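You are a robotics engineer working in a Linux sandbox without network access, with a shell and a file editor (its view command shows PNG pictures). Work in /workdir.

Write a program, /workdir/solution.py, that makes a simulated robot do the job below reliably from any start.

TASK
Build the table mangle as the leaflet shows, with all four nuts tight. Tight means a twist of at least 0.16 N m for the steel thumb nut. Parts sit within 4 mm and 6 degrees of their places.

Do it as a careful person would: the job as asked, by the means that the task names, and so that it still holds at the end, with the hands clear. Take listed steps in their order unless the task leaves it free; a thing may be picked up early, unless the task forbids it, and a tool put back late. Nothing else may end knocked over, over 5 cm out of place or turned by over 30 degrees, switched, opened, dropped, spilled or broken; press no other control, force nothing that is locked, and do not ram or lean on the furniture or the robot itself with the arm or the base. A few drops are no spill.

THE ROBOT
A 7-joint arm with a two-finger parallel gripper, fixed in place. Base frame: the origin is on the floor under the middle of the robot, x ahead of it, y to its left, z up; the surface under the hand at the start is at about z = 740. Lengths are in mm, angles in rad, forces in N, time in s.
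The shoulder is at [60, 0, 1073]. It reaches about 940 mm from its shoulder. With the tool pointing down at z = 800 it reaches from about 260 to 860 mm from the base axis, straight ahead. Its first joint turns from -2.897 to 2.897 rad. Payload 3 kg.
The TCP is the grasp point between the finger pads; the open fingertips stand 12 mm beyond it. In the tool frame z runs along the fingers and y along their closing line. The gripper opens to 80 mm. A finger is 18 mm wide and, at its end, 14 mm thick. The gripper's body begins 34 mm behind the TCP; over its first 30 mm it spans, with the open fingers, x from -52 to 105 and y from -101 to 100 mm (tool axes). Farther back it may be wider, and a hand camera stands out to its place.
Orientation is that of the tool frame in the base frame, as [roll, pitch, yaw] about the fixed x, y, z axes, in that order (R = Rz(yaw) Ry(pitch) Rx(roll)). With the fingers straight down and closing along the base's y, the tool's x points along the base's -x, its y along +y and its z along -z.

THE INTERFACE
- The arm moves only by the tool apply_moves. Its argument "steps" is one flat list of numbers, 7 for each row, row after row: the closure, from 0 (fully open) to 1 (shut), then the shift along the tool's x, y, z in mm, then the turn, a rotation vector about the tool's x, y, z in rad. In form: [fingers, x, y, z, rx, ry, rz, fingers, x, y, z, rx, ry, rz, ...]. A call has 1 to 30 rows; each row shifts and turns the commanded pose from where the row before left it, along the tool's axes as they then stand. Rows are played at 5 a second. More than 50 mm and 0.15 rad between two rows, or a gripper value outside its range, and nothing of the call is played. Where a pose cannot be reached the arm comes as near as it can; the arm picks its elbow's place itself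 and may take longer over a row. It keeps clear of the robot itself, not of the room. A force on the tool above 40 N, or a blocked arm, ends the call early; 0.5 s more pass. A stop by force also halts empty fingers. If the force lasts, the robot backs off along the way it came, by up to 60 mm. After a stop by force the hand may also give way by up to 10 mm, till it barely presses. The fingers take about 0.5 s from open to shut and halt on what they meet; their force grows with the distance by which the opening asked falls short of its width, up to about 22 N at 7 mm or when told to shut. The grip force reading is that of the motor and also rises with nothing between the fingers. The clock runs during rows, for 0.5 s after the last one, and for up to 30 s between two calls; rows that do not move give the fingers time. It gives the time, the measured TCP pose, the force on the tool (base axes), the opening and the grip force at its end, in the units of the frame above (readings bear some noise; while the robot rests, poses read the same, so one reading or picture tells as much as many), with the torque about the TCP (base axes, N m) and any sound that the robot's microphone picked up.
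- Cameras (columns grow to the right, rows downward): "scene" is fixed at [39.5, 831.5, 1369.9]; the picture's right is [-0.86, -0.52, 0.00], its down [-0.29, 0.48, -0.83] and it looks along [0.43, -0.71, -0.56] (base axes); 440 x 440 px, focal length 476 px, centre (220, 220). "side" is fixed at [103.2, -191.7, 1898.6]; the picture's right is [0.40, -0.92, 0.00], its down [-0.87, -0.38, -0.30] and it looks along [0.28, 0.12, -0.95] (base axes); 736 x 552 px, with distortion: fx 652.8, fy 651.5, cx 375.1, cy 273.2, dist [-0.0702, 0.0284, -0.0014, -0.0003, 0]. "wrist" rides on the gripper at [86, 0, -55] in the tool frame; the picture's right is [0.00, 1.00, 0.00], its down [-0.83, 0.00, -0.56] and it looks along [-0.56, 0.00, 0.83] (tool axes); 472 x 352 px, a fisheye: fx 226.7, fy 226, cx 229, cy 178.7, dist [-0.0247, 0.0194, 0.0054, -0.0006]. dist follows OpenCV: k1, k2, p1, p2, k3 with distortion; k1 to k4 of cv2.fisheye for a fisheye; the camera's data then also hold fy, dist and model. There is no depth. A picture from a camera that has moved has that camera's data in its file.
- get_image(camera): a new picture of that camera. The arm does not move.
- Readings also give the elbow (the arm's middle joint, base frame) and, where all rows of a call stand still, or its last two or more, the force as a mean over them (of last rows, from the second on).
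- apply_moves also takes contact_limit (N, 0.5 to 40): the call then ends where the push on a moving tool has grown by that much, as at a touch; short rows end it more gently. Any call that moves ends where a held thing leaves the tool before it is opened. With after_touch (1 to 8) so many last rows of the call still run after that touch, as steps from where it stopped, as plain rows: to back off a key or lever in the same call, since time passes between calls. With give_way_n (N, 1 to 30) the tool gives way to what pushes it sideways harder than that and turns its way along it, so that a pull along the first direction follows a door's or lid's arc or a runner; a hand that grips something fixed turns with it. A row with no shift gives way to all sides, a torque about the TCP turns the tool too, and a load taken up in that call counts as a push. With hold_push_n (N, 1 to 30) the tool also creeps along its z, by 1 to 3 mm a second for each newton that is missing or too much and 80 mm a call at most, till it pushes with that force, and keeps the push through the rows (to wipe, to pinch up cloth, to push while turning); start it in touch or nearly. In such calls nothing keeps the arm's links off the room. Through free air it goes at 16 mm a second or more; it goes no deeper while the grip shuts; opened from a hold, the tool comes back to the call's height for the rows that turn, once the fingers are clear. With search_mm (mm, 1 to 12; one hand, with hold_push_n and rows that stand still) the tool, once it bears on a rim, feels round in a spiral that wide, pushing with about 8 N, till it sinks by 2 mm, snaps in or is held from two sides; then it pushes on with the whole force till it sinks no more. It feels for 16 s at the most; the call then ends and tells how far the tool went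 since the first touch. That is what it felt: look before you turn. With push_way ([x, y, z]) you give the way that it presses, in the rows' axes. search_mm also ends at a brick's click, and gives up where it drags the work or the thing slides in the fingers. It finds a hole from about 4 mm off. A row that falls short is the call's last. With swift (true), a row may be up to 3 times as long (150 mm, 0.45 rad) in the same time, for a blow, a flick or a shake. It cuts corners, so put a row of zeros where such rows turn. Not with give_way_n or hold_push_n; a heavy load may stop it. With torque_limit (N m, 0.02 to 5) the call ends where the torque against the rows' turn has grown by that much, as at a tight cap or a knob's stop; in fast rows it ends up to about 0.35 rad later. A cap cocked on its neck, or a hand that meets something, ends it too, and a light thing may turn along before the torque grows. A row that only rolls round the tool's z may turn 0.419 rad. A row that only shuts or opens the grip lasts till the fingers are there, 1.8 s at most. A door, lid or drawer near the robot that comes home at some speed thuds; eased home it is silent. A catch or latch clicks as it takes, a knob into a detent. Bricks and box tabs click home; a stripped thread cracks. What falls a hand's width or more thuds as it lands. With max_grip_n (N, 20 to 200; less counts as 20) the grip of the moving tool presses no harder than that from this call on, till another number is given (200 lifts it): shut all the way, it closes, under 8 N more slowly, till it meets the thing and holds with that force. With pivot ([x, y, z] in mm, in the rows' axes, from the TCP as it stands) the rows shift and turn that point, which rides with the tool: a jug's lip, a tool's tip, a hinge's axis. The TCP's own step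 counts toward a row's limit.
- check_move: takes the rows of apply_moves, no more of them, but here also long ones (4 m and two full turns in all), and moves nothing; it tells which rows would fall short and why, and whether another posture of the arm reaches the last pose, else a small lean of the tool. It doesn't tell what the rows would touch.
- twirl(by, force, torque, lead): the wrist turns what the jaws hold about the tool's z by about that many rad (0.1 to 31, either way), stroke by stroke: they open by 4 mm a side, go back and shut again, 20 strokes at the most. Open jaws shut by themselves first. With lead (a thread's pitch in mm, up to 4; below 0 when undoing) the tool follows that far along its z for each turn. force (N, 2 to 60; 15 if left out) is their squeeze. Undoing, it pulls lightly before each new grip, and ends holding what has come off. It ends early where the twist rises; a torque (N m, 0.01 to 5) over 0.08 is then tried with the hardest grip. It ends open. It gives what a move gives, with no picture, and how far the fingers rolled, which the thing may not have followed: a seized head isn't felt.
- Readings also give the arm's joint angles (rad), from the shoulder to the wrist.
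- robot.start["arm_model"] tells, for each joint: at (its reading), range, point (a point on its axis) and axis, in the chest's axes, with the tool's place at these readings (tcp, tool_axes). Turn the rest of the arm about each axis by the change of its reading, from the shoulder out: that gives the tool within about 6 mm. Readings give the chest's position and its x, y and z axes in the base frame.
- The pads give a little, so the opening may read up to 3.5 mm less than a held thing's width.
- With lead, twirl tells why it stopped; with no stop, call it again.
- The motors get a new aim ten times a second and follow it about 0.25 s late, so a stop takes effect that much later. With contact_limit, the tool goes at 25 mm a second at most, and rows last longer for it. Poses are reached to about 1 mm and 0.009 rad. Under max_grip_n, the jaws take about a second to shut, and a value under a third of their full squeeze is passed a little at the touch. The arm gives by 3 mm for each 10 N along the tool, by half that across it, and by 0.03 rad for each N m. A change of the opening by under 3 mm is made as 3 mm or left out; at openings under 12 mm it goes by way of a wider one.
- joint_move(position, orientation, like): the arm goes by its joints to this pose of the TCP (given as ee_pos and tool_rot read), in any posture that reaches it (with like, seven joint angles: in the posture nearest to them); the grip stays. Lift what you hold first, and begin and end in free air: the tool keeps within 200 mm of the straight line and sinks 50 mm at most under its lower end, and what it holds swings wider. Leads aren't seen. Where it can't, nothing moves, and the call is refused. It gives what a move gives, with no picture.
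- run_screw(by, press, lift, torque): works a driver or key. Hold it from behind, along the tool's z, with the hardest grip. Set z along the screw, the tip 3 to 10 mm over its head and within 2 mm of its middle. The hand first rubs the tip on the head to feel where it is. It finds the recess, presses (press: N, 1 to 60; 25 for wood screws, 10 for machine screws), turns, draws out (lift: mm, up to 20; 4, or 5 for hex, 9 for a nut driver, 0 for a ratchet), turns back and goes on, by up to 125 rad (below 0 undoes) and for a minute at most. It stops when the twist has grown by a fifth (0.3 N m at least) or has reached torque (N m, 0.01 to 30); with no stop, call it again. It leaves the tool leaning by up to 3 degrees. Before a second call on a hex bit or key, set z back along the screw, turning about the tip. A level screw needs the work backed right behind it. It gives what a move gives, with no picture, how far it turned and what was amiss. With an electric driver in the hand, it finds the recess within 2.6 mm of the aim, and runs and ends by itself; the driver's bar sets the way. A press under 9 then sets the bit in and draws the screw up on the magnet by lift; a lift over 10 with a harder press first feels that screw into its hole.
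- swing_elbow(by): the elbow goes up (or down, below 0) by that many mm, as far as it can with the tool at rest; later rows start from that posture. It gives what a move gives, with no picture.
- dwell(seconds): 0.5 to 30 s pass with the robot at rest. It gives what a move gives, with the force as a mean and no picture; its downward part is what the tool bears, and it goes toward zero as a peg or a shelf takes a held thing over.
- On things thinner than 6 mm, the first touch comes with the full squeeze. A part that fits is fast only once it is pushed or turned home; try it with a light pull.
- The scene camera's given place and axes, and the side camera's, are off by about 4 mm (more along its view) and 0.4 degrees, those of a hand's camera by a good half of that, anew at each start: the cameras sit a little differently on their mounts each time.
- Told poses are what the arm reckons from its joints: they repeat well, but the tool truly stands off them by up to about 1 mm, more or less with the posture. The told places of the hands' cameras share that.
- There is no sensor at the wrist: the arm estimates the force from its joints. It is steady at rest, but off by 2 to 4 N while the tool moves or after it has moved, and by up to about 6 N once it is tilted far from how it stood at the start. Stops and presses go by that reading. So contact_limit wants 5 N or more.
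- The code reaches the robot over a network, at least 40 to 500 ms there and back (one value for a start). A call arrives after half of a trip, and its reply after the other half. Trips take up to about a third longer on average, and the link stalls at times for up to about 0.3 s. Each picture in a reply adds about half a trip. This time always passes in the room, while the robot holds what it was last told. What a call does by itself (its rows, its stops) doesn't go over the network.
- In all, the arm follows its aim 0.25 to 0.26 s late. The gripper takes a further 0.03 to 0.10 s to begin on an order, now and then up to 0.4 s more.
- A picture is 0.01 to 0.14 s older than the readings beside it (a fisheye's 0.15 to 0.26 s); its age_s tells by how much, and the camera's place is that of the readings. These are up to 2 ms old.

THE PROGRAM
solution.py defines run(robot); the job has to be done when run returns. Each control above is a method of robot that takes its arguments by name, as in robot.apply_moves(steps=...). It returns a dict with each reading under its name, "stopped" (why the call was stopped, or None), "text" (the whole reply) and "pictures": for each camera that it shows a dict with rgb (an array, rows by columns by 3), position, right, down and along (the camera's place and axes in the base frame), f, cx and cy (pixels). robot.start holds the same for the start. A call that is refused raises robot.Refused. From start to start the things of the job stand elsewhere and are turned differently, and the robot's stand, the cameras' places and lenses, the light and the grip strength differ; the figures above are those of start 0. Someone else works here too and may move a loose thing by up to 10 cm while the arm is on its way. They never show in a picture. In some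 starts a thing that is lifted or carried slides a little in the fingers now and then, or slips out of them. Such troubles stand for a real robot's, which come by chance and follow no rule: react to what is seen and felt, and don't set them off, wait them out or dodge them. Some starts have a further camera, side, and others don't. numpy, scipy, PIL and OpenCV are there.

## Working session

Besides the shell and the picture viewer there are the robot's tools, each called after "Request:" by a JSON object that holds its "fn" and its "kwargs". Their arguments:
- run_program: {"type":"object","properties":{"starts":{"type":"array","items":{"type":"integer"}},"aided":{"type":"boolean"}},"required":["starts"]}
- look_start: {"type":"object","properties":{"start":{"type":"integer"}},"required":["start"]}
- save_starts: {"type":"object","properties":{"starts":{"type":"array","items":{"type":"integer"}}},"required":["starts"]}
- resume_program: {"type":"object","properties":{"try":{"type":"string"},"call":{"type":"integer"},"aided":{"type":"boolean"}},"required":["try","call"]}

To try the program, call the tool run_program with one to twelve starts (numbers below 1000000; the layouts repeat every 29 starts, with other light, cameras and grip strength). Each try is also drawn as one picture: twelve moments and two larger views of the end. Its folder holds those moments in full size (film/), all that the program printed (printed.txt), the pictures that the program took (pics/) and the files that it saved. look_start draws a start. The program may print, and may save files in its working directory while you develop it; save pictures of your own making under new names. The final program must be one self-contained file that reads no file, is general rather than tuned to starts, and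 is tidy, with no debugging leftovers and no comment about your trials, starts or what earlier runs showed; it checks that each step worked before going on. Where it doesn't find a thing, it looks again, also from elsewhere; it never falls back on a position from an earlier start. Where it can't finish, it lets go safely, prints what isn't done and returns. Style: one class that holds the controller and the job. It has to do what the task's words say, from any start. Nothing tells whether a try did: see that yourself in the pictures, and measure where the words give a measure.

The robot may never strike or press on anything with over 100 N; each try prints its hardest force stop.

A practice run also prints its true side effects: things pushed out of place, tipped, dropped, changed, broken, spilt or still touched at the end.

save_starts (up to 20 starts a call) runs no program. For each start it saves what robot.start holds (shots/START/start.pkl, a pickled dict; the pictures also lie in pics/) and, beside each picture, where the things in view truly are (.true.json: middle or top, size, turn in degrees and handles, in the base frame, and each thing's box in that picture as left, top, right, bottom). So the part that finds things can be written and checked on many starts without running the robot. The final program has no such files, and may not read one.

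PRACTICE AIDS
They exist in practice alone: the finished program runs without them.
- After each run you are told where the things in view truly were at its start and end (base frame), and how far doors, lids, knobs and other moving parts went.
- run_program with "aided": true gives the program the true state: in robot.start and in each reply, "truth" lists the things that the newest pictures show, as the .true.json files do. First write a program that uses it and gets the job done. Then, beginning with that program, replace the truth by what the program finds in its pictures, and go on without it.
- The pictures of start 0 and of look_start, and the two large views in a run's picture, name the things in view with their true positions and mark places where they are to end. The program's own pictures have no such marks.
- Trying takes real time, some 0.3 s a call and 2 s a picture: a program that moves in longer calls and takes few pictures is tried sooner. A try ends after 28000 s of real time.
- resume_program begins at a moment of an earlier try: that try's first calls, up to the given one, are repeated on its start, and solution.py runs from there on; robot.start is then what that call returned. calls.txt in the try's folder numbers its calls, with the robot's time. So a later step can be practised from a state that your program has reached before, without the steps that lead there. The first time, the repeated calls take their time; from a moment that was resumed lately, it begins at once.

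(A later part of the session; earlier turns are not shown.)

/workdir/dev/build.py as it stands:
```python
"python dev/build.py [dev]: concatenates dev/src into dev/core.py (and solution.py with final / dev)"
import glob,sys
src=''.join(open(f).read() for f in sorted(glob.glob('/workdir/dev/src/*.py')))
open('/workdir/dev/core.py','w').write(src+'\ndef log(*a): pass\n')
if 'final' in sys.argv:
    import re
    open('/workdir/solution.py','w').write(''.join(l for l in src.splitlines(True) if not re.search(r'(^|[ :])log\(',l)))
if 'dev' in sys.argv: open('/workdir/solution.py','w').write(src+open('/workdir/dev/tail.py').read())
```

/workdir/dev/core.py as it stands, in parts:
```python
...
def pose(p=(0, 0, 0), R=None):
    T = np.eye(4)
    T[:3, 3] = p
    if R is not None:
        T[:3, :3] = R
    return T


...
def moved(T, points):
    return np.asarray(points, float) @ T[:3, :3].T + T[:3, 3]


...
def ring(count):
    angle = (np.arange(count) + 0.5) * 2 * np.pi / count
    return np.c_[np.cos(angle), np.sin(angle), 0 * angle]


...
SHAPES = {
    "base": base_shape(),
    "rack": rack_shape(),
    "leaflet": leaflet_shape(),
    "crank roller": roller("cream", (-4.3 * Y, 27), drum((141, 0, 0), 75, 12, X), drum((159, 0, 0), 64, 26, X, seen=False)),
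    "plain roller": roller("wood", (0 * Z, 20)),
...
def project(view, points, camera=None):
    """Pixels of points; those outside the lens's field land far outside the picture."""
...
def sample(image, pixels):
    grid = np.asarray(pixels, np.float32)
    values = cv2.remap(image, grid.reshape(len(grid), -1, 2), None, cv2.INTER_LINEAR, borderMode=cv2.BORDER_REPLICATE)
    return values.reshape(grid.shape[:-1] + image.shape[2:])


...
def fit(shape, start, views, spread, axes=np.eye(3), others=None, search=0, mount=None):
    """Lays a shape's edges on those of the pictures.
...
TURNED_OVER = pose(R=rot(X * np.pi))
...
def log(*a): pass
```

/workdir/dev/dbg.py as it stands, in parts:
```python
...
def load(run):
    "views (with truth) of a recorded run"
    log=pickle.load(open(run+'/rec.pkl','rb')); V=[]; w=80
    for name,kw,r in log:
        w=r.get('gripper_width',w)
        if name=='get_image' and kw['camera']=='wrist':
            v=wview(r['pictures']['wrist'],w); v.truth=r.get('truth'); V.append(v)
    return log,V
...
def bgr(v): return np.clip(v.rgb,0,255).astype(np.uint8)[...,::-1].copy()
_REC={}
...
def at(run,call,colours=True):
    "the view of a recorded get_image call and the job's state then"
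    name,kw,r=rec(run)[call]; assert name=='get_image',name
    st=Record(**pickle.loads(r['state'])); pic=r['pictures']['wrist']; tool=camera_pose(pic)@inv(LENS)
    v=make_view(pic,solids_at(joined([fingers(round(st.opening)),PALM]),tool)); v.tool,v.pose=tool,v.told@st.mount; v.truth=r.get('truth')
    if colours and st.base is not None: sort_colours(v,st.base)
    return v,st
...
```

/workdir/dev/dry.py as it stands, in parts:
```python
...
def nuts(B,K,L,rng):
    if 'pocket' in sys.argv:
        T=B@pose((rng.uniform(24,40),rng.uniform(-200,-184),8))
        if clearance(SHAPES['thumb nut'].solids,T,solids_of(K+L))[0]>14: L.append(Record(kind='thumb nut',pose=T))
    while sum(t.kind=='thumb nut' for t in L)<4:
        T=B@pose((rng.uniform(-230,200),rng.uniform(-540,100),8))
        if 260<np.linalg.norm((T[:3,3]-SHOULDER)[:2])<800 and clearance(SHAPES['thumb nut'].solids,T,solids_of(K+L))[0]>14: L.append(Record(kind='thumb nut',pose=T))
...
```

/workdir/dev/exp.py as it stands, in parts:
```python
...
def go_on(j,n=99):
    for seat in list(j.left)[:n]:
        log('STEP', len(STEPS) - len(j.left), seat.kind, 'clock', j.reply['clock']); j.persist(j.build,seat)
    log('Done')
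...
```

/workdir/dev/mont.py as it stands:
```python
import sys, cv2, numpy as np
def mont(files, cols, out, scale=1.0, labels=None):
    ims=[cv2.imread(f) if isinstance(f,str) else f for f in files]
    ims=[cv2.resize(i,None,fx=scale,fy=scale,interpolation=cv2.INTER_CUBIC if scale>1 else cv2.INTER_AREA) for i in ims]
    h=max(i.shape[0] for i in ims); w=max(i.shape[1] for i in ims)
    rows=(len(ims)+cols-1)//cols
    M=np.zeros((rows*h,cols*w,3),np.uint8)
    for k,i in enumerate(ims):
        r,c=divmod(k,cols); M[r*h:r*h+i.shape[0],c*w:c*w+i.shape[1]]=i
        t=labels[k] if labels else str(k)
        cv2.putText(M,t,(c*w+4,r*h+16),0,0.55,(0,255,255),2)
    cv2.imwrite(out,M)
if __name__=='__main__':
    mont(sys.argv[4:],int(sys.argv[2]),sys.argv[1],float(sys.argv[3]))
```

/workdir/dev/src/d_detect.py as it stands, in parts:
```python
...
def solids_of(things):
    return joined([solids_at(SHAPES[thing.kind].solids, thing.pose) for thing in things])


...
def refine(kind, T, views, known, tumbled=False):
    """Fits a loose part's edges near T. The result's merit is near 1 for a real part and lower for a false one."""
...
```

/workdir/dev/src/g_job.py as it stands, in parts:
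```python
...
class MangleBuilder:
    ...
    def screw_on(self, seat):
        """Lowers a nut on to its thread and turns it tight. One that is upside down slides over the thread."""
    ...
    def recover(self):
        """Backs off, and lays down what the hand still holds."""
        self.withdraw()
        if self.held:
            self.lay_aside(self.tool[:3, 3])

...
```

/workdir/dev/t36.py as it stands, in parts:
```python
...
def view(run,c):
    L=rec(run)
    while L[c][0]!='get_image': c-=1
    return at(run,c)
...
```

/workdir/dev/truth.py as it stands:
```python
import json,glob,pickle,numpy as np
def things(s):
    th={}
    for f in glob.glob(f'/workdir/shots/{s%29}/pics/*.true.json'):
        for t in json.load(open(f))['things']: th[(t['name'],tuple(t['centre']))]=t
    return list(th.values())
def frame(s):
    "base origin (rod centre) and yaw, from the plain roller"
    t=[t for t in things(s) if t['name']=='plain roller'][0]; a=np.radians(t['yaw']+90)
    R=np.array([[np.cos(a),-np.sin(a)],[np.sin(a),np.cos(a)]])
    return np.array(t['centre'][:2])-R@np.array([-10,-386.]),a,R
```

Request:
{"fn": "run_program", "kwargs": {"starts": [464,465,466,468,470,472,473,477], "aided": true}}

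```text
start 464: the program ran to its end; ended at 327 s after 174 calls; force stops 0; side effects: none; picture: runs/043_start464/film.png
truly, at the start (base frame, mm): black bearing middle [589.0, 192.0, 752.0], turned -75.0 degrees; black bearing middle [492.0, 327.0, 752.0], turned -17.0 degrees; cream bearing middle [396.0, 352.0, 760.0], turned 100.0 degrees; cream bearing middle [290.0, 344.0, 760.0], turned 75.0 degrees; pressure pad middle [494.0, 507.0, 747.0], turned -97.0 degrees; pressure pad middle [579.0, 405.0, 747.0], turned -86.0 degrees; brass bridge middle [371.0, 447.0, 745.0], turned 117.0 degrees; brass bridge middle [360.0, 263.0, 745.0], turned -12.0 degrees; red buffer middle [421.0, 209.0, 749.0], turned 2.0 degrees; red buffer middle [423.0, 265.0, 749.0], turned -19.0 degrees; red buffer middle [376.0, 12.0, 749.0], turned 0.0 degrees; red buffer middle [297.0, 240.0, 749.0], turned -108.0 degrees; crank roller middle [506.0, -276.0, 784.0], turned -90.0 degrees; plain roller middle [484.0, -386.0, 784.0], turned -90.0 degrees; drip pan middle [299.0, 116.0, 749.0], turned -87.0 degrees; feed board middle [365.0, -122.0, 747.0], turned -84.0 degrees
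truly, at the end (base frame, mm): black bearing middle [589.0, 192.0, 752.0], turned -75.0 degrees; black bearing middle [492.0, 327.0, 752.0], turned -17.0 degrees; cream bearing middle [396.0, 352.0, 760.0], turned 100.0 degrees; cream bearing middle [290.0, 344.0, 760.0], turned 75.0 degrees; pressure pad middle [494.0, 507.0, 747.0], turned -97.0 degrees; pressure pad middle [579.0, 405.0, 747.0], turned -86.0 degrees; brass bridge middle [371.0, 447.0, 745.0], turned 117.0 degrees; brass bridge middle [360.0, 263.0, 745.0], turned -12.0 degrees; red buffer middle [421.0, 209.0, 749.0], turned 2.0 degrees; red buffer middle [423.0, 265.0, 749.0], turned -19.0 degrees; red buffer middle [376.0, 12.0, 749.0], turned 0.0 degrees; red buffer middle [297.0, 240.0, 749.0], turned -108.0 degrees; crank roller middle [506.0, -276.0, 784.0], turned -90.0 degrees; plain roller middle [484.0, -386.0, 784.0], turned -90.0 degrees; drip pan middle [299.0, 116.0, 749.0], turned -87.0 degrees; feed board middle [365.0, -122.0, 747.0], turned -84.0 degrees
calls | 174 | real 525 cpu 135 | [174] Done

start 465: the program ran to its end; ended at 285 s after 142 calls; force stops 0; side effects: none; picture: runs/043_start465/film.png
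truly, at the start (base frame, mm): black bearing middle [440.0, -441.0, 752.0], turned -17.0 degrees; black bearing middle [621.0, -286.0, 752.0], turned -157.0 degrees; cream bearing middle [522.0, -390.0, 760.0], turned -94.0 degrees; cream bearing middle [498.0, -65.0, 760.0], turned 123.0 degrees; pressure pad middle [797.0, -99.0, 747.0], turned 85.0 degrees; pressure pad middle [643.0, -47.0, 747.0], turned 162.0 degrees; brass bridge middle [456.0, -141.0, 745.0], turned 47.0 degrees; brass bridge middle [414.0, -16.0, 745.0], turned -160.0 degrees; red buffer middle [588.0, 47.0, 749.0], turned -51.0 degrees; red buffer middle [528.0, -202.0, 749.0], turned 60.0 degrees; red buffer middle [515.0, -305.0, 749.0], turned -116.0 degrees; red buffer middle [675.0, 25.0, 749.0], turned -146.0 degrees; crank roller middle [162.0, -553.0, 784.0], turned -135.0 degrees; plain roller middle [69.0, -615.0, 784.0], turned -135.0 degrees; drip pan middle [317.0, -126.0, 749.0], turned -140.0 degrees; feed board middle [174.0, -342.0, 747.0], turned 69.0 degrees
truly, at the end (base frame, mm): black bearing middle [440.0, -441.0, 752.0], turned -17.0 degrees; black bearing middle [621.0, -286.0, 752.0], turned -157.0 degrees; cream bearing middle [522.0, -390.0, 760.0], turned -94.0 degrees; cream bearing middle [498.0, -65.0, 760.0], turned 123.0 degrees; pressure pad middle [797.0, -99.0, 747.0], turned 85.0 degrees; pressure pad middle [643.0, -47.0, 747.0], turned 162.0 degrees; brass bridge middle [456.0, -141.0, 745.0], turned 47.0 degrees; brass bridge middle [414.0, -16.0, 745.0], turned -160.0 degrees; red buffer middle [588.0, 47.0, 749.0], turned -51.0 degrees; red buffer middle [528.0, -202.0, 749.0], turned 60.0 degrees; red buffer middle [515.0, -305.0, 749.0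], turned -116.0 degrees; red buffer middle [675.0, 25.0, 749.0], turned -146.0 degrees; crank roller middle [162.0, -553.0, 784.0], turned -135.0 degrees; plain roller middle [69.0, -615.0, 784.0], turned -135.0 degrees; drip pan middle [317.0, -126.0, 749.0], turned -140.0 degrees; feed board middle [174.0, -342.0, 747.0], turned 69.0 degrees
calls | 142 | real 412 cpu 86 | [142] Done

start 466: the program ran to its end; ended at 293 s after 160 calls; force stops 0; side effects: none; picture: runs/043_start466/film.png
truly, at the start (base frame, mm): black bearing middle [715.0, 325.0, 752.0], turned -113.0 degrees; black bearing middle [397.0, 429.0, 752.0], turned 148.0 degrees; cream bearing middle [751.0, 73.0, 760.0], turned 34.0 degrees; cream bearing middle [503.0, 386.0, 760.0], turned 113.0 degrees; pressure pad middle [591.0, 307.0, 747.0], turned 41.0 degrees; pressure pad middle [780.0, 417.0, 747.0], turned -120.0 degrees; brass bridge middle [461.0, 581.0, 745.0], turned 6.0 degrees; brass bridge middle [467.0, 504.0, 745.0], turned -102.0 degrees; red buffer middle [569.0, 468.0, 749.0], turned 173.0 degrees; red buffer middle [398.0, 560.0, 749.0], turned 22.0 degrees; red buffer middle [381.0, 307.0, 749.0], turned 23.0 degrees; red buffer middle [516.0, 256.0, 749.0], turned 162.0 degrees; crank roller middle [606.0, -226.0, 784.0], turned -90.0 degrees; plain roller middle [584.0, -336.0, 784.0], turned -90.0 degrees; drip pan middle [435.0, 187.0, 749.0], turned -73.0 degrees; feed board middle [406.0, -34.0, 747.0], turned 100.0 degrees
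truly, at the end (base frame, mm): black bearing middle [715.0, 325.0, 752.0], turned -113.0 degrees; black bearing middle [397.0, 429.0, 752.0], turned 148.0 degrees; cream bearing middle [751.0, 73.0, 760.0], turned 34.0 degrees; cream bearing middle [503.0, 386.0, 760.0], turned 113.0 degrees; pressure pad middle [591.0, 307.0, 747.0], turned 41.0 degrees; pressure pad middle [780.0, 417.0, 747.0], turned -120.0 degrees; brass bridge middle [461.0, 581.0, 745.0], turned 6.0 degrees; brass bridge middle [467.0, 504.0, 745.0], turned -102.0 degrees; red buffer middle [569.0, 468.0, 749.0], turned 173.0 degrees; red buffer middle [398.0, 560.0, 749.0], turned 22.0 degrees; red buffer middle [381.0, 307.0, 749.0], turned 23.0 degrees; red buffer middle [516.0, 256.0, 749.0], turned 162.0 degrees; crank roller middle [644.0, -226.0, 783.0], turned -89.0 degrees; plain roller middle [584.0, -336.0, 784.0], turned -90.0 degrees; drip pan middle [435.0, 187.0, 749.0], turned -73.0 degrees; feed board middle [406.0, -34.0, 747.0], turned 100.0 degrees
calls | 160 | real 490 cpu 117 | [160] Done

start 468: the program ran to its end; ended at 146 s after 69 calls; force stops 0; side effects: none; picture: runs/043_start468/film.png
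truly, at the start (base frame, mm): black bearing middle [679.0, 74.0, 752.0], turned 20.0 degrees; black bearing middle [557.0, 322.0, 752.0], turned 23.0 degrees; cream bearing middle [640.0, 296.0, 760.0], turned -38.0 degrees; cream bearing middle [526.0, 495.0, 760.0], turned -103.0 degrees; pressure pad middle [340.0, 569.0, 747.0], turned 105.0 degrees; pressure pad middle [708.0, 456.0, 747.0], turned -31.0 degrees; brass bridge middle [435.0, 387.0, 745.0], turned -111.0 degrees; brass bridge middle [412.0, 548.0, 745.0], turned -179.0 degrees; red buffer middle [615.0, 408.0, 749.0], turned -31.0 degrees; red buffer middle [562.0, 573.0, 749.0], turned 121.0 degrees; red buffer middle [405.0, 127.0, 749.0], turned -91.0 degrees; red buffer middle [333.0, 386.0, 749.0], turned -124.0 degrees; crank roller middle [556.0, -176.0, 784.0], turned -90.0 degrees; plain roller middle [534.0, -286.0, 784.0], turned -90.0 degrees; drip pan middle [382.0, 277.0, 749.0], turned -9.0 degrees; feed board middle [413.0, -23.0, 747.0], turned 111.0 degrees
truly, at the end (base frame, mm): black bearing middle [679.0, 74.0, 752.0], turned 20.0 degrees; black bearing middle [557.0, 322.0, 752.0], turned 23.0 degrees; cream bearing middle [640.0, 296.0, 760.0], turned -38.0 degrees; cream bearing middle [526.0, 495.0, 760.0], turned -103.0 degrees; pressure pad middle [340.0, 569.0, 747.0], turned 105.0 degrees; pressure pad middle [708.0, 456.0, 747.0], turned -31.0 degrees; brass bridge middle [435.0, 387.0, 745.0], turned -111.0 degrees; brass bridge middle [412.0, 548.0, 745.0], turned -179.0 degrees; red buffer middle [615.0, 408.0, 749.0], turned -31.0 degrees; red buffer middle [562.0, 573.0, 749.0], turned 121.0 degrees; red buffer middle [405.0, 127.0, 749.0], turned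 -91.0 degrees; red buffer middle [333.0, 386.0, 749.0], turned -124.0 degrees; crank roller middle [556.0, -176.0, 784.0], turned -90.0 degrees; plain roller middle [534.0, -286.0, 784.0], turned -90.0 degrees; drip pan middle [382.0, 277.0, 749.0], turned -9.0 degrees; feed board middle [413.0, -23.0, 747.0], turned 111.0 degrees
calls | 69 | real 274 cpu 61 | [69] Done

start 470: the program ran to its end; ended at 276 s after 140 calls; force stops 0; side effects: none; picture: runs/043_start470/film.png
truly, at the start (base frame, mm): black bearing middle [32.0, 745.0, 752.0], turned 40.0 degrees; black bearing middle [242.0, 490.0, 752.0], turned -26.0 degrees; cream bearing middle [363.0, 528.0, 760.0], turned 82.0 degrees; cream bearing middle [81.0, 462.0, 760.0], turned 51.0 degrees; pressure pad middle [89.0, 612.0, 747.0], turned -107.0 degrees; pressure pad middle [-57.0, 711.0, 747.0], turned -73.0 degrees; brass bridge middle [288.0, 624.0, 745.0], turned 25.0 degrees; brass bridge middle [166.0, 807.0, 745.0], turned 65.0 degrees; red buffer middle [235.0, 572.0, 749.0], turned -57.0 degrees; red buffer middle [-36.0, 560.0, 749.0], turned 59.0 degrees; red buffer middle [148.0, 639.0, 749.0], turned 97.0 degrees; red buffer middle [60.0, 397.0, 749.0], turned -93.0 degrees; crank roller middle [588.0, 198.0, 784.0], turned -45.0 degrees; plain roller middle [651.0, 105.0, 784.0], turned -45.0 degrees; drip pan middle [205.0, 345.0, 749.0], turned -48.0 degrees; feed board middle [322.0, 178.0, 747.0], turned -36.0 degrees
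truly, at the end (base frame, mm): black bearing middle [32.0, 745.0, 752.0], turned 40.0 degrees; black bearing middle [242.0, 490.0, 752.0], turned -26.0 degrees; cream bearing middle [363.0, 528.0, 760.0], turned 82.0 degrees; cream bearing middle [81.0, 462.0, 760.0], turned 51.0 degrees; pressure pad middle [89.0, 612.0, 747.0], turned -107.0 degrees; pressure pad middle [-57.0, 711.0, 747.0], turned -73.0 degrees; brass bridge middle [288.0, 624.0, 745.0], turned 25.0 degrees; brass bridge middle [166.0, 807.0, 745.0], turned 65.0 degrees; red buffer middle [235.0, 572.0, 749.0], turned -57.0 degrees; red buffer middle [-36.0, 560.0, 749.0], turned 59.0 degrees; red buffer middle [148.0, 639.0, 749.0], turned 97.0 degrees; red buffer middle [60.0, 397.0, 749.0], turned -93.0 degrees; crank roller middle [588.0, 198.0, 784.0], turned -45.0 degrees; plain roller middle [651.0, 105.0, 784.0], turned -45.0 degrees; drip pan middle [205.0, 345.0, 749.0], turned -48.0 degrees; feed board middle [322.0, 178.0, 747.0], turned -36.0 degrees
calls | 140 | real 395 cpu 75 | [140] Done

start 472: the program ran to its end; ended at 295 s after 153 calls; force stops 0; side effects: none; picture: runs/043_start472/film.png
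truly, at the start (base frame, mm): black bearing middle [648.0, -185.0, 752.0], turned -176.0 degrees; black bearing middle [486.0, -428.0, 752.0], turned 173.0 degrees; cream bearing middle [516.0, -99.0, 760.0], turned -125.0 degrees; cream bearing middle [546.0, 43.0, 760.0], turned 156.0 degrees; pressure pad middle [575.0, -284.0, 747.0], turned -76.0 degrees; pressure pad middle [717.0, 62.0, 747.0], turned -110.0 degrees; brass bridge middle [623.0, 129.0, 745.0], turned 99.0 degrees; brass bridge middle [685.0, -317.0, 745.0], turned 79.0 degrees; red buffer middle [535.0, 133.0, 749.0], turned 165.0 degrees; red buffer middle [564.0, -64.0, 749.0], turned -76.0 degrees; red buffer middle [527.0, -179.0, 749.0], turned -129.0 degrees; red buffer middle [680.0, -96.0, 749.0], turned 66.0 degrees; crank roller middle [198.0, -518.0, 784.0], turned -135.0 degrees; plain roller middle [105.0, -580.0, 784.0], turned -135.0 degrees; drip pan middle [355.0, -128.0, 749.0], turned -133.0 degrees; feed board middle [183.0, -242.0, 747.0], turned -151.0 degrees
truly, at the end (base frame, mm): black bearing middle [648.0, -185.0, 752.0], turned -176.0 degrees; black bearing middle [486.0, -428.0, 752.0], turned 173.0 degrees; cream bearing middle [516.0, -99.0, 760.0], turned -125.0 degrees; cream bearing middle [546.0, 43.0, 760.0], turned 156.0 degrees; pressure pad middle [575.0, -284.0, 747.0], turned -76.0 degrees; pressure pad middle [717.0, 62.0, 747.0], turned -110.0 degrees; brass bridge middle [623.0, 129.0, 745.0], turned 99.0 degrees; brass bridge middle [685.0, -317.0, 745.0], turned 79.0 degrees; red buffer middle [535.0, 133.0, 749.0], turned 165.0 degrees; red buffer middle [564.0, -64.0, 749.0], turned -76.0 degrees; red buffer middle [527.0, -179.0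, 749.0], turned -129.0 degrees; red buffer middle [680.0, -96.0, 749.0], turned 66.0 degrees; crank roller middle [198.0, -518.0, 784.0], turned -135.0 degrees; plain roller middle [105.0, -580.0, 784.0], turned -135.0 degrees; drip pan middle [355.0, -128.0, 749.0], turned -133.0 degrees; feed board middle [183.0, -242.0, 747.0], turned -151.0 degrees
calls | 153 | real 460 cpu 103 | [153] Done

start 473: the program ran to its end; ended at 426 s after 206 calls; force stops 0; side effects: none; picture: runs/043_start473/film.png
truly, at the start (base frame, mm): black bearing middle [651.0, 327.0, 752.0], turned -25.0 degrees; black bearing middle [380.0, 554.0, 752.0], turned 156.0 degrees; cream bearing middle [572.0, 473.0, 760.0], turned 153.0 degrees; cream bearing middle [228.0, 484.0, 760.0], turned -21.0 degrees; pressure pad middle [104.0, 555.0, 747.0], turned 54.0 degrees; pressure pad middle [265.0, 771.0, 747.0], turned -175.0 degrees; brass bridge middle [173.0, 400.0, 745.0], turned -80.0 degrees; brass bridge middle [462.0, 706.0, 745.0], turned 68.0 degrees; red buffer middle [270.0, 665.0, 749.0], turned 56.0 degrees; red buffer middle [477.0, 485.0, 749.0], turned -121.0 degrees; red buffer middle [485.0, 534.0, 749.0], turned -153.0 degrees; red buffer middle [279.0, 572.0, 749.0], turned -113.0 degrees; crank roller middle [730.0, 127.0, 784.0], turned -45.0 degrees; plain roller middle [792.0, 34.0, 784.0], turned -45.0 degrees; drip pan middle [321.0, 264.0, 749.0], turned 135.0 degrees; feed board middle [477.0, 84.0, 747.0], turned -51.0 degrees
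truly, at the end (base frame, mm): black bearing middle [651.0, 327.0, 752.0], turned -25.0 degrees; black bearing middle [380.0, 554.0, 752.0], turned 156.0 degrees; cream bearing middle [572.0, 473.0, 760.0], turned 153.0 degrees; cream bearing middle [228.0, 484.0, 760.0], turned -21.0 degrees; pressure pad middle [104.0, 555.0, 747.0], turned 54.0 degrees; pressure pad middle [265.0, 771.0, 747.0], turned -175.0 degrees; brass bridge middle [173.0, 400.0, 745.0], turned -80.0 degrees; brass bridge middle [462.0, 706.0, 745.0], turned 68.0 degrees; red buffer middle [270.0, 665.0, 749.0], turned 56.0 degrees; red buffer middle [477.0, 485.0, 749.0], turned -121.0 degrees; red buffer middle [485.0, 534.0, 749.0], turned -153.0 degrees; red buffer middle [279.0, 572.0, 749.0], turned -113.0 degrees; crank roller middle [730.0, 127.0, 784.0], turned -45.0 degrees; plain roller middle [792.0, 34.0, 784.0], turned -45.0 degrees; drip pan middle [321.0, 264.0, 749.0], turned 135.0 degrees; feed board middle [477.0, 84.0, 747.0], turned -51.0 degrees
calls | 206 | real 620 cpu 161 | [206] Done

start 477: the program ran to its end; ended at 291 s after 134 calls; force stops 0; side effects: none; picture: runs/043_start477/film.png
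truly, at the start (base frame, mm): black bearing middle [685.0, 187.0, 752.0], turned -92.0 degrees; black bearing middle [426.0, 546.0, 752.0], turned 75.0 degrees; cream bearing middle [389.0, 442.0, 760.0], turned 74.0 degrees; cream bearing middle [490.0, 461.0, 760.0], turned 30.0 degrees; pressure pad middle [343.0, 626.0, 747.0], turned -110.0 degrees; pressure pad middle [629.0, 503.0, 747.0], turned 158.0 degrees; brass bridge middle [668.0, 382.0, 745.0], turned 52.0 degrees; brass bridge middle [712.0, 574.0, 745.0], turned -165.0 degrees; red buffer middle [321.0, 527.0, 749.0], turned -92.0 degrees; red buffer middle [578.0, 330.0, 749.0], turned 57.0 degrees; red buffer middle [502.0, 386.0, 749.0], turned 57.0 degrees; red buffer middle [445.0, 370.0, 749.0], turned 86.0 degrees; crank roller middle [556.0, -126.0, 784.0], turned -90.0 degrees; plain roller middle [534.0, -236.0, 784.0], turned -90.0 degrees; drip pan middle [337.0, 263.0, 749.0], turned -87.0 degrees; feed board middle [364.0, 47.0, 747.0], turned 77.0 degrees
truly, at the end (base frame, mm): black bearing middle [685.0, 187.0, 752.0], turned -92.0 degrees; black bearing middle [426.0, 546.0, 752.0], turned 75.0 degrees; cream bearing middle [389.0, 442.0, 760.0], turned 74.0 degrees; cream bearing middle [490.0, 461.0, 760.0], turned 30.0 degrees; pressure pad middle [343.0, 626.0, 747.0], turned -110.0 degrees; pressure pad middle [629.0, 503.0, 747.0], turned 158.0 degrees; brass bridge middle [668.0, 382.0, 745.0], turned 52.0 degrees; brass bridge middle [712.0, 574.0, 745.0], turned -165.0 degrees; red buffer middle [321.0, 527.0, 749.0], turned -92.0 degrees; red buffer middle [578.0, 330.0, 749.0], turned 57.0 degrees; red buffer middle [502.0, 386.0, 749.0], turned 57.0 degrees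; red buffer middle [445.0, 370.0, 749.0], turned 86.0 degrees; crank roller middle [556.0, -126.0, 784.0], turned -90.0 degrees; plain roller middle [534.0, -236.0, 784.0], turned -90.0 degrees; drip pan middle [337.0, 263.0, 749.0], turned -87.0 degrees; feed board middle [364.0, 47.0, 747.0], turned 77.0 degrees
calls | 134 | real 476 cpu 119 | [134] Done
```

```bash
cd /workdir; for r in runs/043*; do echo == $r; grep "STATE\|moved\|NOT\|SETBACK\|LAY\|NEAR\|FAR" $r/log.txt | cut -c1-130; awk '/LAY/{f=1} f&&/ways|found/' $r/log.txt | cut -c1-100 | tail -6; done
```

```text
== runs/043_start464
[55] STATE [ 256.5 -442.2  748.1] 1.0 None
[70] LAY thumb nut [ 90.  260.   14.8] [-0.9  0.1 -0.3]
[82] moved True
[83] STATE [588.  261.2 752.8] -3.4450928483976665e-16 None
[88] SETBACK the thumb nut is not where it was
[97] STATE [587.8 261.5 752.9] 2.220446049250313e-16 None
[110] LAY thumb nut [ 90. 260.  13.] [ 0. -1.  0.]
[121] moved True
[122] STATE [580.7 258.9 752.9] -3.4450928483976665e-16 None
[135] LAY thumb nut [ 90.  260.   11.8] [-0.   0.3  1. ]
[149] moved True
[153] FAR [580.5 259.9 747.9] None
[157] FAR [580.5 259.9 747.9] None
[161] FAR [580.5 259.9 747.9] None
[166] NEAR [580.5 259.9 747.9] None
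[170] NEAR [580.5 259.9 747.9] None
[174] NEAR [580.5 259.9 747.9] None
[149]    ways thumb nut 0.3 2 9.1 -13.0 4.4 5.0
[149]    ways thumb nut 0.2 2 6.8 1.0 3.7 1.2
[149]    ways thumb nut 0.1 2 9.6 8.0 -0.3 4.8
[149]    ways thumb nut 0.2 1 -4.1 -6.9 -6.3 -6.4
[149]    ways thumb nut -0.1 1 -6.2 -4.6 -6.1 -2.1
[149] found thumb nut 1.13 False [580.5 259.9 747.9] [ 0.  0. -1.]
== runs/043_start465
[58] STATE [ -76.4 -498.9  747.9] 1.0000000000000004 None
[75] LAY thumb nut [ 50.  300.   14.9] [-0.7 -0.6 -0.3]
[87] moved True
[88] STATE [ 596.2 -178.5  752.9] -3.445092848397665e-16 None
[101] LAY thumb nut [ 50.  300.   12.1] [-0.   0.3  1. ]
[116] moved True
[117] STATE [ 598.2 -171.9  747.9] -0.9999999999999998 None
[121] FAR [ 598.2 -171.9  747.9] None
[125] FAR [ 598.2 -171.9  747.9] None
[129] FAR [ 598.2 -171.9  747.9] None
[134] NEAR [ 598.2 -171.9  747.9] None
[138] NEAR [ 598.2 -171.9  747.9] None
[142] NEAR [ 598.2 -171.9  747.9] None
[116]    ways thumb nut -0.4 2 -3.0 -5.8 -5.2 -5.1
[116]    ways thumb nut 0.4 2 8.5 -5.7 8.5 5.0
[116]    ways thumb nut -0.1 0 -0.0 -0.0 -0.0 -0.0
[116]    ways thumb nut 1.0 1 1.4 1.3 1.0 1.2
[116]    ways thumb nut 0.1 1 -0.1 -3.6 -2.9 -1.4
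[116] found thumb nut 1.10 False [ 598.2 -171.9  747.9] [ 0.  0. -1.]
== runs/043_start466
[58] STATE [ 402.2 -299.   747.8] 0.9999999999999997 None
[70] SETBACK stopped in row 6: the held thing left the tool; the commanded pose is now the measured one
[79] STATE [ 432.7 -311.3  748.1] 1.0 None
[96] LAY thumb nut [130.  160.   15.2] [ 0.9  0.3 -0.3]
[108] moved True
[109] STATE [727.3 205.2 752.8] -3.445092848397666e-16 None
[122] LAY thumb nut [170.  200.    9.7] [0.  0.2 1. ]
[134] moved True
[135] STATE [764.5 248.1 748. ] -0.9999999999999997 None
[139] FAR [764.5 248.1 748. ] None
[143] FAR [764.5 248.1 748. ] None
[147] FAR [764.5 248.1 748. ] None
[152] NEAR [764.5 248.1 748. ] None
[156] NEAR [764.5 248.1 748. ] None
[160] NEAR [764.5 248.1 748. ] None
[134]    ways thumb nut 0.6 1 -6.8 -5.1 -5.4 -4.9
[134]    ways thumb nut 1.0 1 -0.8 -2.7 -3.1 -2.4
[134]    ways thumb nut 0.3 1 4.7 1.2 0.4 4.4
[134]    ways thumb nut 0.5 2 6.7 -3.4 -2.6 -3.1
[134]    ways thumb nut -0.4 1 -3.6 -4.5 -5.3 -2.8
[134] found thumb nut 1.08 False [764.5 248.1 748. ] [ 0.  0. -1.]
== runs/043_start468
[55] STATE [ 439.2 -267.8  747.8] 1.0 None
[55] moved False
[56] STATE [ 439.2 -267.8  747.8] -1.0 None
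[60] FAR [ 439.2 -267.8  747.8] None
[64] FAR [ 439.2 -267.8  747.8] None
[68] FAR [ 439.2 -267.8  747.8] None
== runs/043_start470
[58] STATE [479.9  13.  747.9] 1.0 None
[74] LAY thumb nut [-110.   360.    14.4] [ 0.4  0.9 -0.3]
[87] moved True
[88] STATE [ 54.9 565.7 752.8] 2.2204460492503128e-16 None
[103] LAY thumb nut [-110.   340.    14.3] [-0.  -0.3  1. ]
[114] moved True
[115] STATE [ 60.7 549.6 748. ] -0.9999999999999997 None
[119] FAR [ 60.7 549.6 748. ] None
[123] FAR [ 60.7 549.6 748. ] None
[127] FAR [ 60.7 549.6 748. ] None
[132] NEAR [ 60.7 549.6 748. ] None
[136] NEAR [ 60.7 549.6 748. ] None
[140] NEAR [ 60.7 549.6 748. ] None
[114]    ways thumb nut -0.2 1 3.8 -0.8 4.2 3.5
[114]    ways thumb nut 0.9 2 23.5 17.0 23.8 31.5
[114]    ways thumb nut 0.9 2 29.9 36.6 31.7 38.9
[114]    ways thumb nut 0.3 1 3.4 -0.0 2.4 2.3
[114]    ways thumb nut -0.2 1 -0.0 0.1 -0.0 -0.0
[114] found thumb nut 1.13 False [ 60.7 549.6 748. ] [ 0.  0. -1.]
== runs/043_start472
[55] STATE [   2.6 -419.8  748. ] 1.0 None
[60] SETBACK the thumb nut is not where it was
[72] STATE [   3.1 -419.8  748. ] 0.9999999999999998 None
[87] LAY thumb nut [ 10.  320.   14.5] [ 0.9  0.4 -0.3]
[98] moved True
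[99] STATE [621.2 -97.5 752.8] -3.445092848397666e-16 None
[113] LAY thumb nut [-10.  360.   14.5] [-0.   0.3  1. ]
[124] moved True
[125] STATE [639.3 -47.4 747.9] -1.0 None
[132] FAR [639.3 -47.4 747.9] None
[136] FAR [639.3 -47.4 747.9] None
[140] FAR [639.3 -47.4 747.9] None
[145] NEAR [639.3 -47.4 747.9] None
[149] NEAR [639.3 -47.4 747.9] None
[153] NEAR [639.3 -47.4 747.9] None
[124]    ways thumb nut 0.1 1 7.5 6.1 1.4 6.0
[124]    ways thumb nut 1.0 1 -0.0 -0.0 -0.0 -0.0
[124]    ways thumb nut 0.4 0 -0.0 -0.0 -0.0 -0.0
[124]    ways thumb nut 0.8 2 3.5 -7.9 5.2 6.7
[124]    ways thumb nut 0.2 2 -3.3 -11.9 -10.5 -5.0
[124] found thumb nut 1.12 False [639.3 -47.4 747.9] [ 0.  0. -1.]
== runs/043_start473
[55] STATE [531.3 137.  747.8] 1.0 None
[67] SETBACK stopped in row 5: the held thing left the tool; the commanded pose is now the measured one
[76] STATE [533.1 130.9 747.9] 1.0 None
[91] LAY thumb nut [ 70.  340.   15.1] [-0.4  0.9 -0.3]
[111] moved True
[139] STATE [355.2 585.5 753.1] -3.445092848397666e-16 None
[144] SETBACK the thumb nut is not where it was
[153] STATE [353.5 586.  752.9] 2.220446049250313e-16 None
[168] LAY thumb nut [ 50.  320.   13.2] [ 0. -1.  0.]
[181] moved True
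[185] FAR [335.5 569.4 752.9] None
[189] FAR [335.5 569.4 752.9] None
[193] FAR [335.5 569.4 752.9] None
[198] NEAR [335.5 569.4 752.9] None
[202] NEAR [335.5 569.4 752.9] None
[206] NEAR [335.5 569.4 752.9] None
[181]    ways thumb nut 0.2 0 -0.0 -0.0 -0.0 -0.0
[181]    ways thumb nut 1.0 2 -0.0 2.1 -0.0 -0.0
[181]    ways thumb nut 0.7 2 0.2 2.4 5.1 2.4
[181]    ways thumb nut 0.7 1 -0.0 -0.0 -0.0 -0.0
[181]    ways thumb nut -0.2 1 2.3 -0.3 -0.5 0.7
[181] found thumb nut 0.83 False [335.5 569.4 752.9] [ 0. -1. -0.]
== runs/043_start477
[55] STATE [ 458.8 -350.6  747.4] 1.0 None
[70] LAY thumb nut [ 30.  260.   15.4] [ 0.2 -0.9 -0.3]
[83] moved True
[84] STATE [573.5 410.4 752.8] -3.445092848397667e-16 None
[97] LAY thumb nut [170.  280.   15.7] [0.  0.3 1. ]
[108] moved True
[109] STATE [711.  435.1 747.7] -0.9999999999999999 None
[113] FAR [711.  435.1 747.7] None
[117] FAR [711.  435.1 747.7] None
[121] FAR [711.  435.1 747.7] None
[126] NEAR [711.  435.1 747.7] None
[130] NEAR [711.  435.1 747.7] None
[134] NEAR [711.  435.1 747.7] None
[108]    ways thumb nut 0.1 1 1.4 -4.0 -0.7 -8.4
[108]    ways thumb nut 0.9 1 -2.8 -6.9 -7.9 -10.8
[108]    ways thumb nut 0.5 1 6.8 5.6 4.5 4.8
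[108]    ways thumb nut 0.6 1 -2.3 0.1 -1.0 -1.0
[108]    ways thumb nut 0.1 1 2.4 -0.9 -0.4 0.1
[108] found thumb nut 1.10 False [711.  435.1 747.7] [ 0.  0. -1.]
```

```bash
cd /workdir; cat > dev/t72.py <<'E'
from dbg import *
import re,dbg
sh=SHAPES['thumb nut']; rng=np.random.default_rng(1)
def rough(T,view,radii=np.arange(5.5,11.1,0.5)):
    P=moved(T,radii[:,None,None]*ring(24)+8*Z); px=project(view,P)
    g=np.log(sample(view.rgb,px).mean(2)+10)
    r=g.max(0)-g.min(0)
    return np.percentile(r,30)
ims=[]
for s in (464,465,466,470,472,477):
    run='043_start%d'%s; far=[]
    for l in open('runs/%s/log.txt'%run):
        m=re.match(r'\[(\d+)\] (FAR|NEAR) \[([^\]]*)\]',l)
        if not m: continue
        c=int(m.group(1))-1; P=np.array(m.group(3).split(),float); v,st=at(run,c)
        known=[t for t in st.fixed+st.loose if np.linalg.norm(t.pose[:3,3]-P)>5]
        res=[]
        for k in range(4):
            r=refine('thumb nut',pose(P+rng.normal(0,1.2,3)*(1,1,0)),[v],known); res.append(int(np.sign(r.pose[2,2])))
        r2=refine('thumb nut',pose(P)@TURNED_OVER,[v],known)
        others=solids_of(known); spread=(3,3,.5,0,0,.2)
        up=fit(sh,pose(P),[v],spread,others=others,search=5); dn=fit(sh,pose(P)@TURNED_OVER,[v],spread,others=others,search=5)
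        print(s,c,m.group(2),res,int(np.sign(r2.pose[2,2])),'diff %.1f'%(up.count*(up.score-.35)-dn.count*(dn.score-.35)),'rough %.2f'%rough(up.pose,v))
        if m.group(2)=='NEAR':
            px=project(v,P[None])[0]; im=bgr(v); x,y=np.clip(px-32,0,np.array(im.shape[1::-1])-64).astype(int); ims.append(cv2.resize(im[y:y+64,x:x+64],None,fx=4,fy=4,interpolation=cv2.INTER_CUBIC))
    dbg._REC.clear()
cv2.imwrite('/tmp/a.png',np.vstack([np.hstack(ims[i:i+6]) for i in (0,6,12)]))
E
python dev/t72.py
```

```text
464 152 FAR [1, 1, 1, 1] -1 diff 0.3 rough 0.21
464 156 FAR [-1, -1, -1, -1] -1 diff -6.8 rough 0.19
464 160 FAR [-1, -1, -1, -1] -1 diff -7.1 rough 0.21
464 165 NEAR [-1, -1, -1, -1] -1 diff -15.7 rough 0.34
464 169 NEAR [-1, -1, -1, -1] -1 diff -23.6 rough 0.22
464 173 NEAR [-1, -1, -1, -1] -1 diff -9.8 rough 0.39
465 120 FAR [-1, -1, -1, -1] -1 diff -9.3 rough 0.25
465 124 FAR [-1, -1, -1, -1] -1 diff -13.4 rough 0.24
465 128 FAR [1, 1, 1, -1] -1 diff -4.2 rough 0.17
465 133 NEAR [-1, -1, -1, -1] -1 diff -16.4 rough 0.36
465 137 NEAR [-1, -1, -1, -1] -1 diff -20.7 rough 0.41
465 141 NEAR [-1, -1, -1, -1] -1 diff -10.7 rough 0.39
466 138 FAR [-1, -1, -1, -1] -1 diff -14.7 rough 0.31
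466 142 FAR [1, 1, 1, 1] -1 diff -3.9 rough 0.16
466 146 FAR [1, 1, 1, 1] -1 diff 0.2 rough 0.12
466 151 NEAR [-1, -1, -1, -1] -1 diff -15.6 rough 0.36
466 155 NEAR [-1, -1, -1, -1] -1 diff -21.3 rough 0.42
466 159 NEAR [-1, -1, -1, -1] -1 diff -20.2 rough 0.31
470 118 FAR [-1, -1, -1, -1] -1 diff -6.2 rough 0.17
470 122 FAR [-1, -1, -1, -1] -1 diff -11.9 rough 0.18
470 126 FAR [-1, -1, -1, -1] -1 diff -9.2 rough 0.23
470 131 NEAR [-1, -1, -1, -1] -1 diff -19.9 rough 0.17
470 135 NEAR [-1, -1, -1, -1] -1 diff -14.5 rough 0.45
470 139 NEAR [-1, -1, -1, -1] -1 diff -25.5 rough 0.19
472 131 FAR [-1, -1, -1, -1] -1 diff -4.9 rough 0.20
472 135 FAR [-1, -1, -1, -1] -1 diff -9.8 rough 0.18
472 139 FAR [-1, -1, -1, -1] -1 diff -8.2 rough 0.24
472 144 NEAR [-1, -1, -1, -1] -1 diff -16.6 rough 0.08
472 148 NEAR [-1, -1, -1, -1] -1 diff -16.5 rough 0.09
472 152 NEAR [-1, -1, -1, -1] -1 diff -22.1 rough 0.12
477 112 FAR [-1, -1, -1, -1] -1 diff -18.1 rough 0.19
477 116 FAR [-1, -1, -1, -1] -1 diff -9.3 rough 0.17
477 120 FAR [-1, -1, -1, -1] -1 diff -5.4 rough 0.20
477 125 NEAR [-1, -1, -1, -1] -1 diff -21.8 rough 0.31
477 129 NEAR [-1, -1, -1, -1] -1 diff -17.5 rough 0.13
477 133 NEAR [-1, -1, -1, -1] -1 diff -9.5 rough 0.36
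```

View /tmp/a.png

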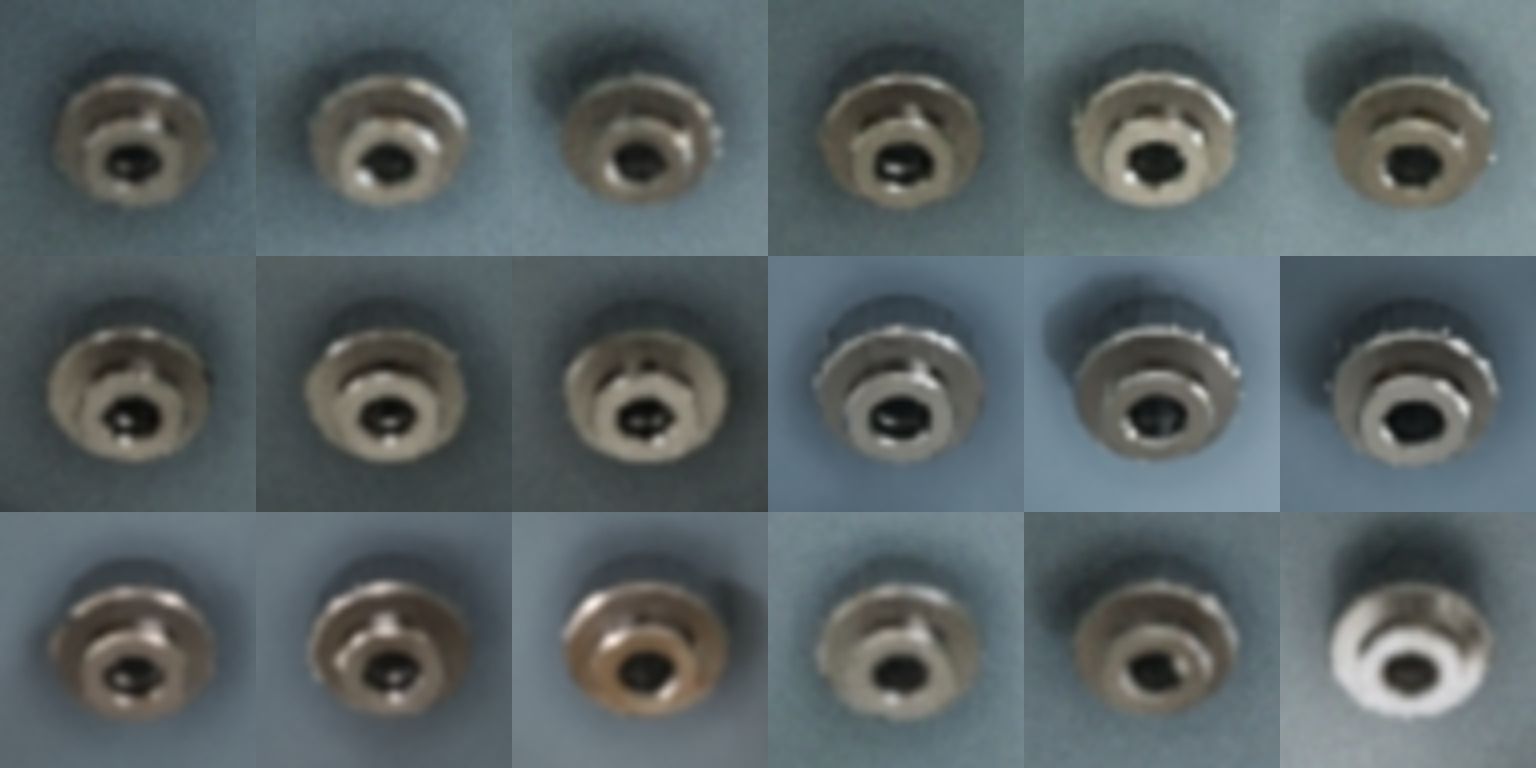

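```bash
cd /workdir; cat > dev/t73.py <<'E'
from dbg import *
D=pickle.load(open('/tmp/nuts.pkl','rb')); R=[]
def lg(*a):
    if 'ways' in a[0]: R.append([float(x) for x in a[4:]])
core.log=lg
for run,c,v,T,known,fl in D:
    v.colours['x']=0
    r=refine('thumb nut',pose(T[:3,3]),[v],known)
    d=R[-1][0]-max(R[-1][1:])
    if fl or d<1: print(run,c,fl,r.pose[2,2].round(1),R[-1],round(d,1))
E
python dev/t73.py; cat dev/t66.py
```

```text
033_start451 592 False 1.0 [8.0, 8.9, 9.1, 8.8] -1.1
033_start452 655 True -1.0 [6.0, 17.0, 17.4, 17.4] -11.4
033_start463 919 False 1.0 [14.8, -2.0, 14.6, 14.6] 0.2
039_start470 638 False 1.0 [12.2, -10.3, 12.6, 12.6] -0.4
042_start475 627 True -1.0 [15.3, 21.6, 21.7, 21.7] -6.4
042_start477 509 True -1.0 [7.8, 0.9, 26.7, 26.6] -18.9
042_start481 672 False 1.0 [13.4, 0.4, 12.5, 12.8] 0.6
042_start486 680 False 1.0 [7.9, 10.6, 10.4, 10.1] -2.7
from dbg import *
import dbg,re
for run in sys.argv[1:]:
    run=os.path.basename(run); txt=open('/workdir/runs/%s/log.txt'%run).read()
    c0=int(re.search(r'\[(\d+)\] calibrated',txt).group(1)); c1=int(re.search(r'\[(\d+)\] found',txt).group(1)); c2=int(re.search(r'\[(\d+)\] STEP',txt).group(1))
    L=rec(run); idx=[i for i in range(c0+1,c1+1) if L[i][0]=='get_image']
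    V=[at(run,c) for c in idx]; st=V[0][1]; V=[v for v,_ in V]
    j=MangleBuilder.__new__(MangleBuilder); j.fixed=st.fixed; j.loose=[]; j.held=None; j.left=list(STEPS); j.lost=[]
    out=[]; core.log=lambda *a: out.append(a)
    t0=time.time(); j.take_stock(V); ref=after(run,c2).loose
    bad=[(t.kind,t.pose[:3,3],t.pose[2,2]) for t in j.loose if not any(r.kind==t.kind and np.linalg.norm(r.pose[:3,3]-t.pose[:3,3])<5 and abs(r.pose[2,2]-t.pose[2,2])<.1 for r in ref)]
    print(run[-3:],len(j.loose),len(ref),'%.0fs'%(time.time()-t0),' '.join('%s:%s'%(k.split()[0][:4]+k.split()[1][:2],','.join(a[2] for a in out if a[1]==k)) for k in ('crank roller','cream bearing','drip pan','thumb nut','brass bridge','feed board')),bad,flush=True); dbg._REC.clear()
```

```bash
cd /workdir; cat > dev/x_a.py <<'E'
def experiment(j):
    seat=j.left[0]
    try: j.screw_on(seat)
    except Setback as s: log('SETBACK',s); j.recover()
    go_on(j)
E
python dev/exp.py 042_start477 516 dev/x_a.py; (python dev/t66.py runs/042* > /tmp/t66.txt 2>&1 &) ; echo ok
```

```text
ok
```

Request:
{"fn": "resume_program", "kwargs": {"try": "042_start477", "call": 516}}

```text
start 477: the program ran to its end; ended at 3754 s after 470 calls; force stops 0; side effects: none; picture: runs/044_start477/film.png
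truly, at the start (base frame, mm): black bearing middle [685.0, 187.0, 752.0], turned -92.0 degrees; black bearing middle [426.0, 546.0, 752.0], turned 75.0 degrees; cream bearing middle [389.0, 442.0, 760.0], turned 74.0 degrees; cream bearing middle [490.0, 461.0, 760.0], turned 30.0 degrees; pressure pad middle [343.0, 626.0, 747.0], turned -110.0 degrees; pressure pad middle [629.0, 503.0, 747.0], turned 158.0 degrees; brass bridge middle [668.0, 382.0, 745.0], turned 52.0 degrees; brass bridge middle [712.0, 574.0, 745.0], turned -165.0 degrees; red buffer middle [321.0, 527.0, 749.0], turned -92.0 degrees; red buffer middle [578.0, 330.0, 749.0], turned 57.0 degrees; red buffer middle [502.0, 386.0, 749.0], turned 57.0 degrees; red buffer middle [445.0, 370.0, 749.0], turned 86.0 degrees; crank roller middle [556.0, -126.0, 784.0], turned -90.0 degrees; plain roller middle [534.0, -236.0, 784.0], turned -90.0 degrees; drip pan middle [337.0, 263.0, 749.0], turned -87.0 degrees; feed board middle [364.0, 47.0, 747.0], turned 77.0 degrees
truly, at the end (base frame, mm): black bearing middle [544.0, 39.0, 792.0], turned -90.0 degrees; black bearing middle [544.0, 260.0, 792.0], turned -91.0 degrees; cream bearing middle [545.0, 40.0, 825.0], turned -90.0 degrees; cream bearing middle [544.0, 260.0, 825.0], turned -90.0 degrees; pressure pad middle [543.0, 40.0, 852.0], turned 90.0 degrees; pressure pad middle [544.0, 260.0, 852.0], turned 90.0 degrees; brass bridge middle [543.0, 40.0, 882.0], turned -90.0 degrees; brass bridge middle [544.0, 260.0, 882.0], turned 89.0 degrees; red buffer middle [571.0, 261.0, 868.0], turned -174.0 degrees; red buffer middle [571.0, 40.0, 868.0], turned 80.0 degrees; red buffer middle [518.0, 39.0, 868.0], turned -22.0 degrees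; red buffer middle [519.0, 260.0, 868.0], turned 22.0 degrees; crank roller middle [544.0, 129.0, 798.0], turned 180.0 degrees; plain roller middle [545.0, 152.0, 838.0], turned 0.0 degrees; drip pan middle [545.0, 150.0, 761.0], turned -90.0 degrees; feed board middle [489.0, 150.0, 809.0], turned 90.0 degrees
calls | 470 | real 4869 cpu 94 | [470] Done
```

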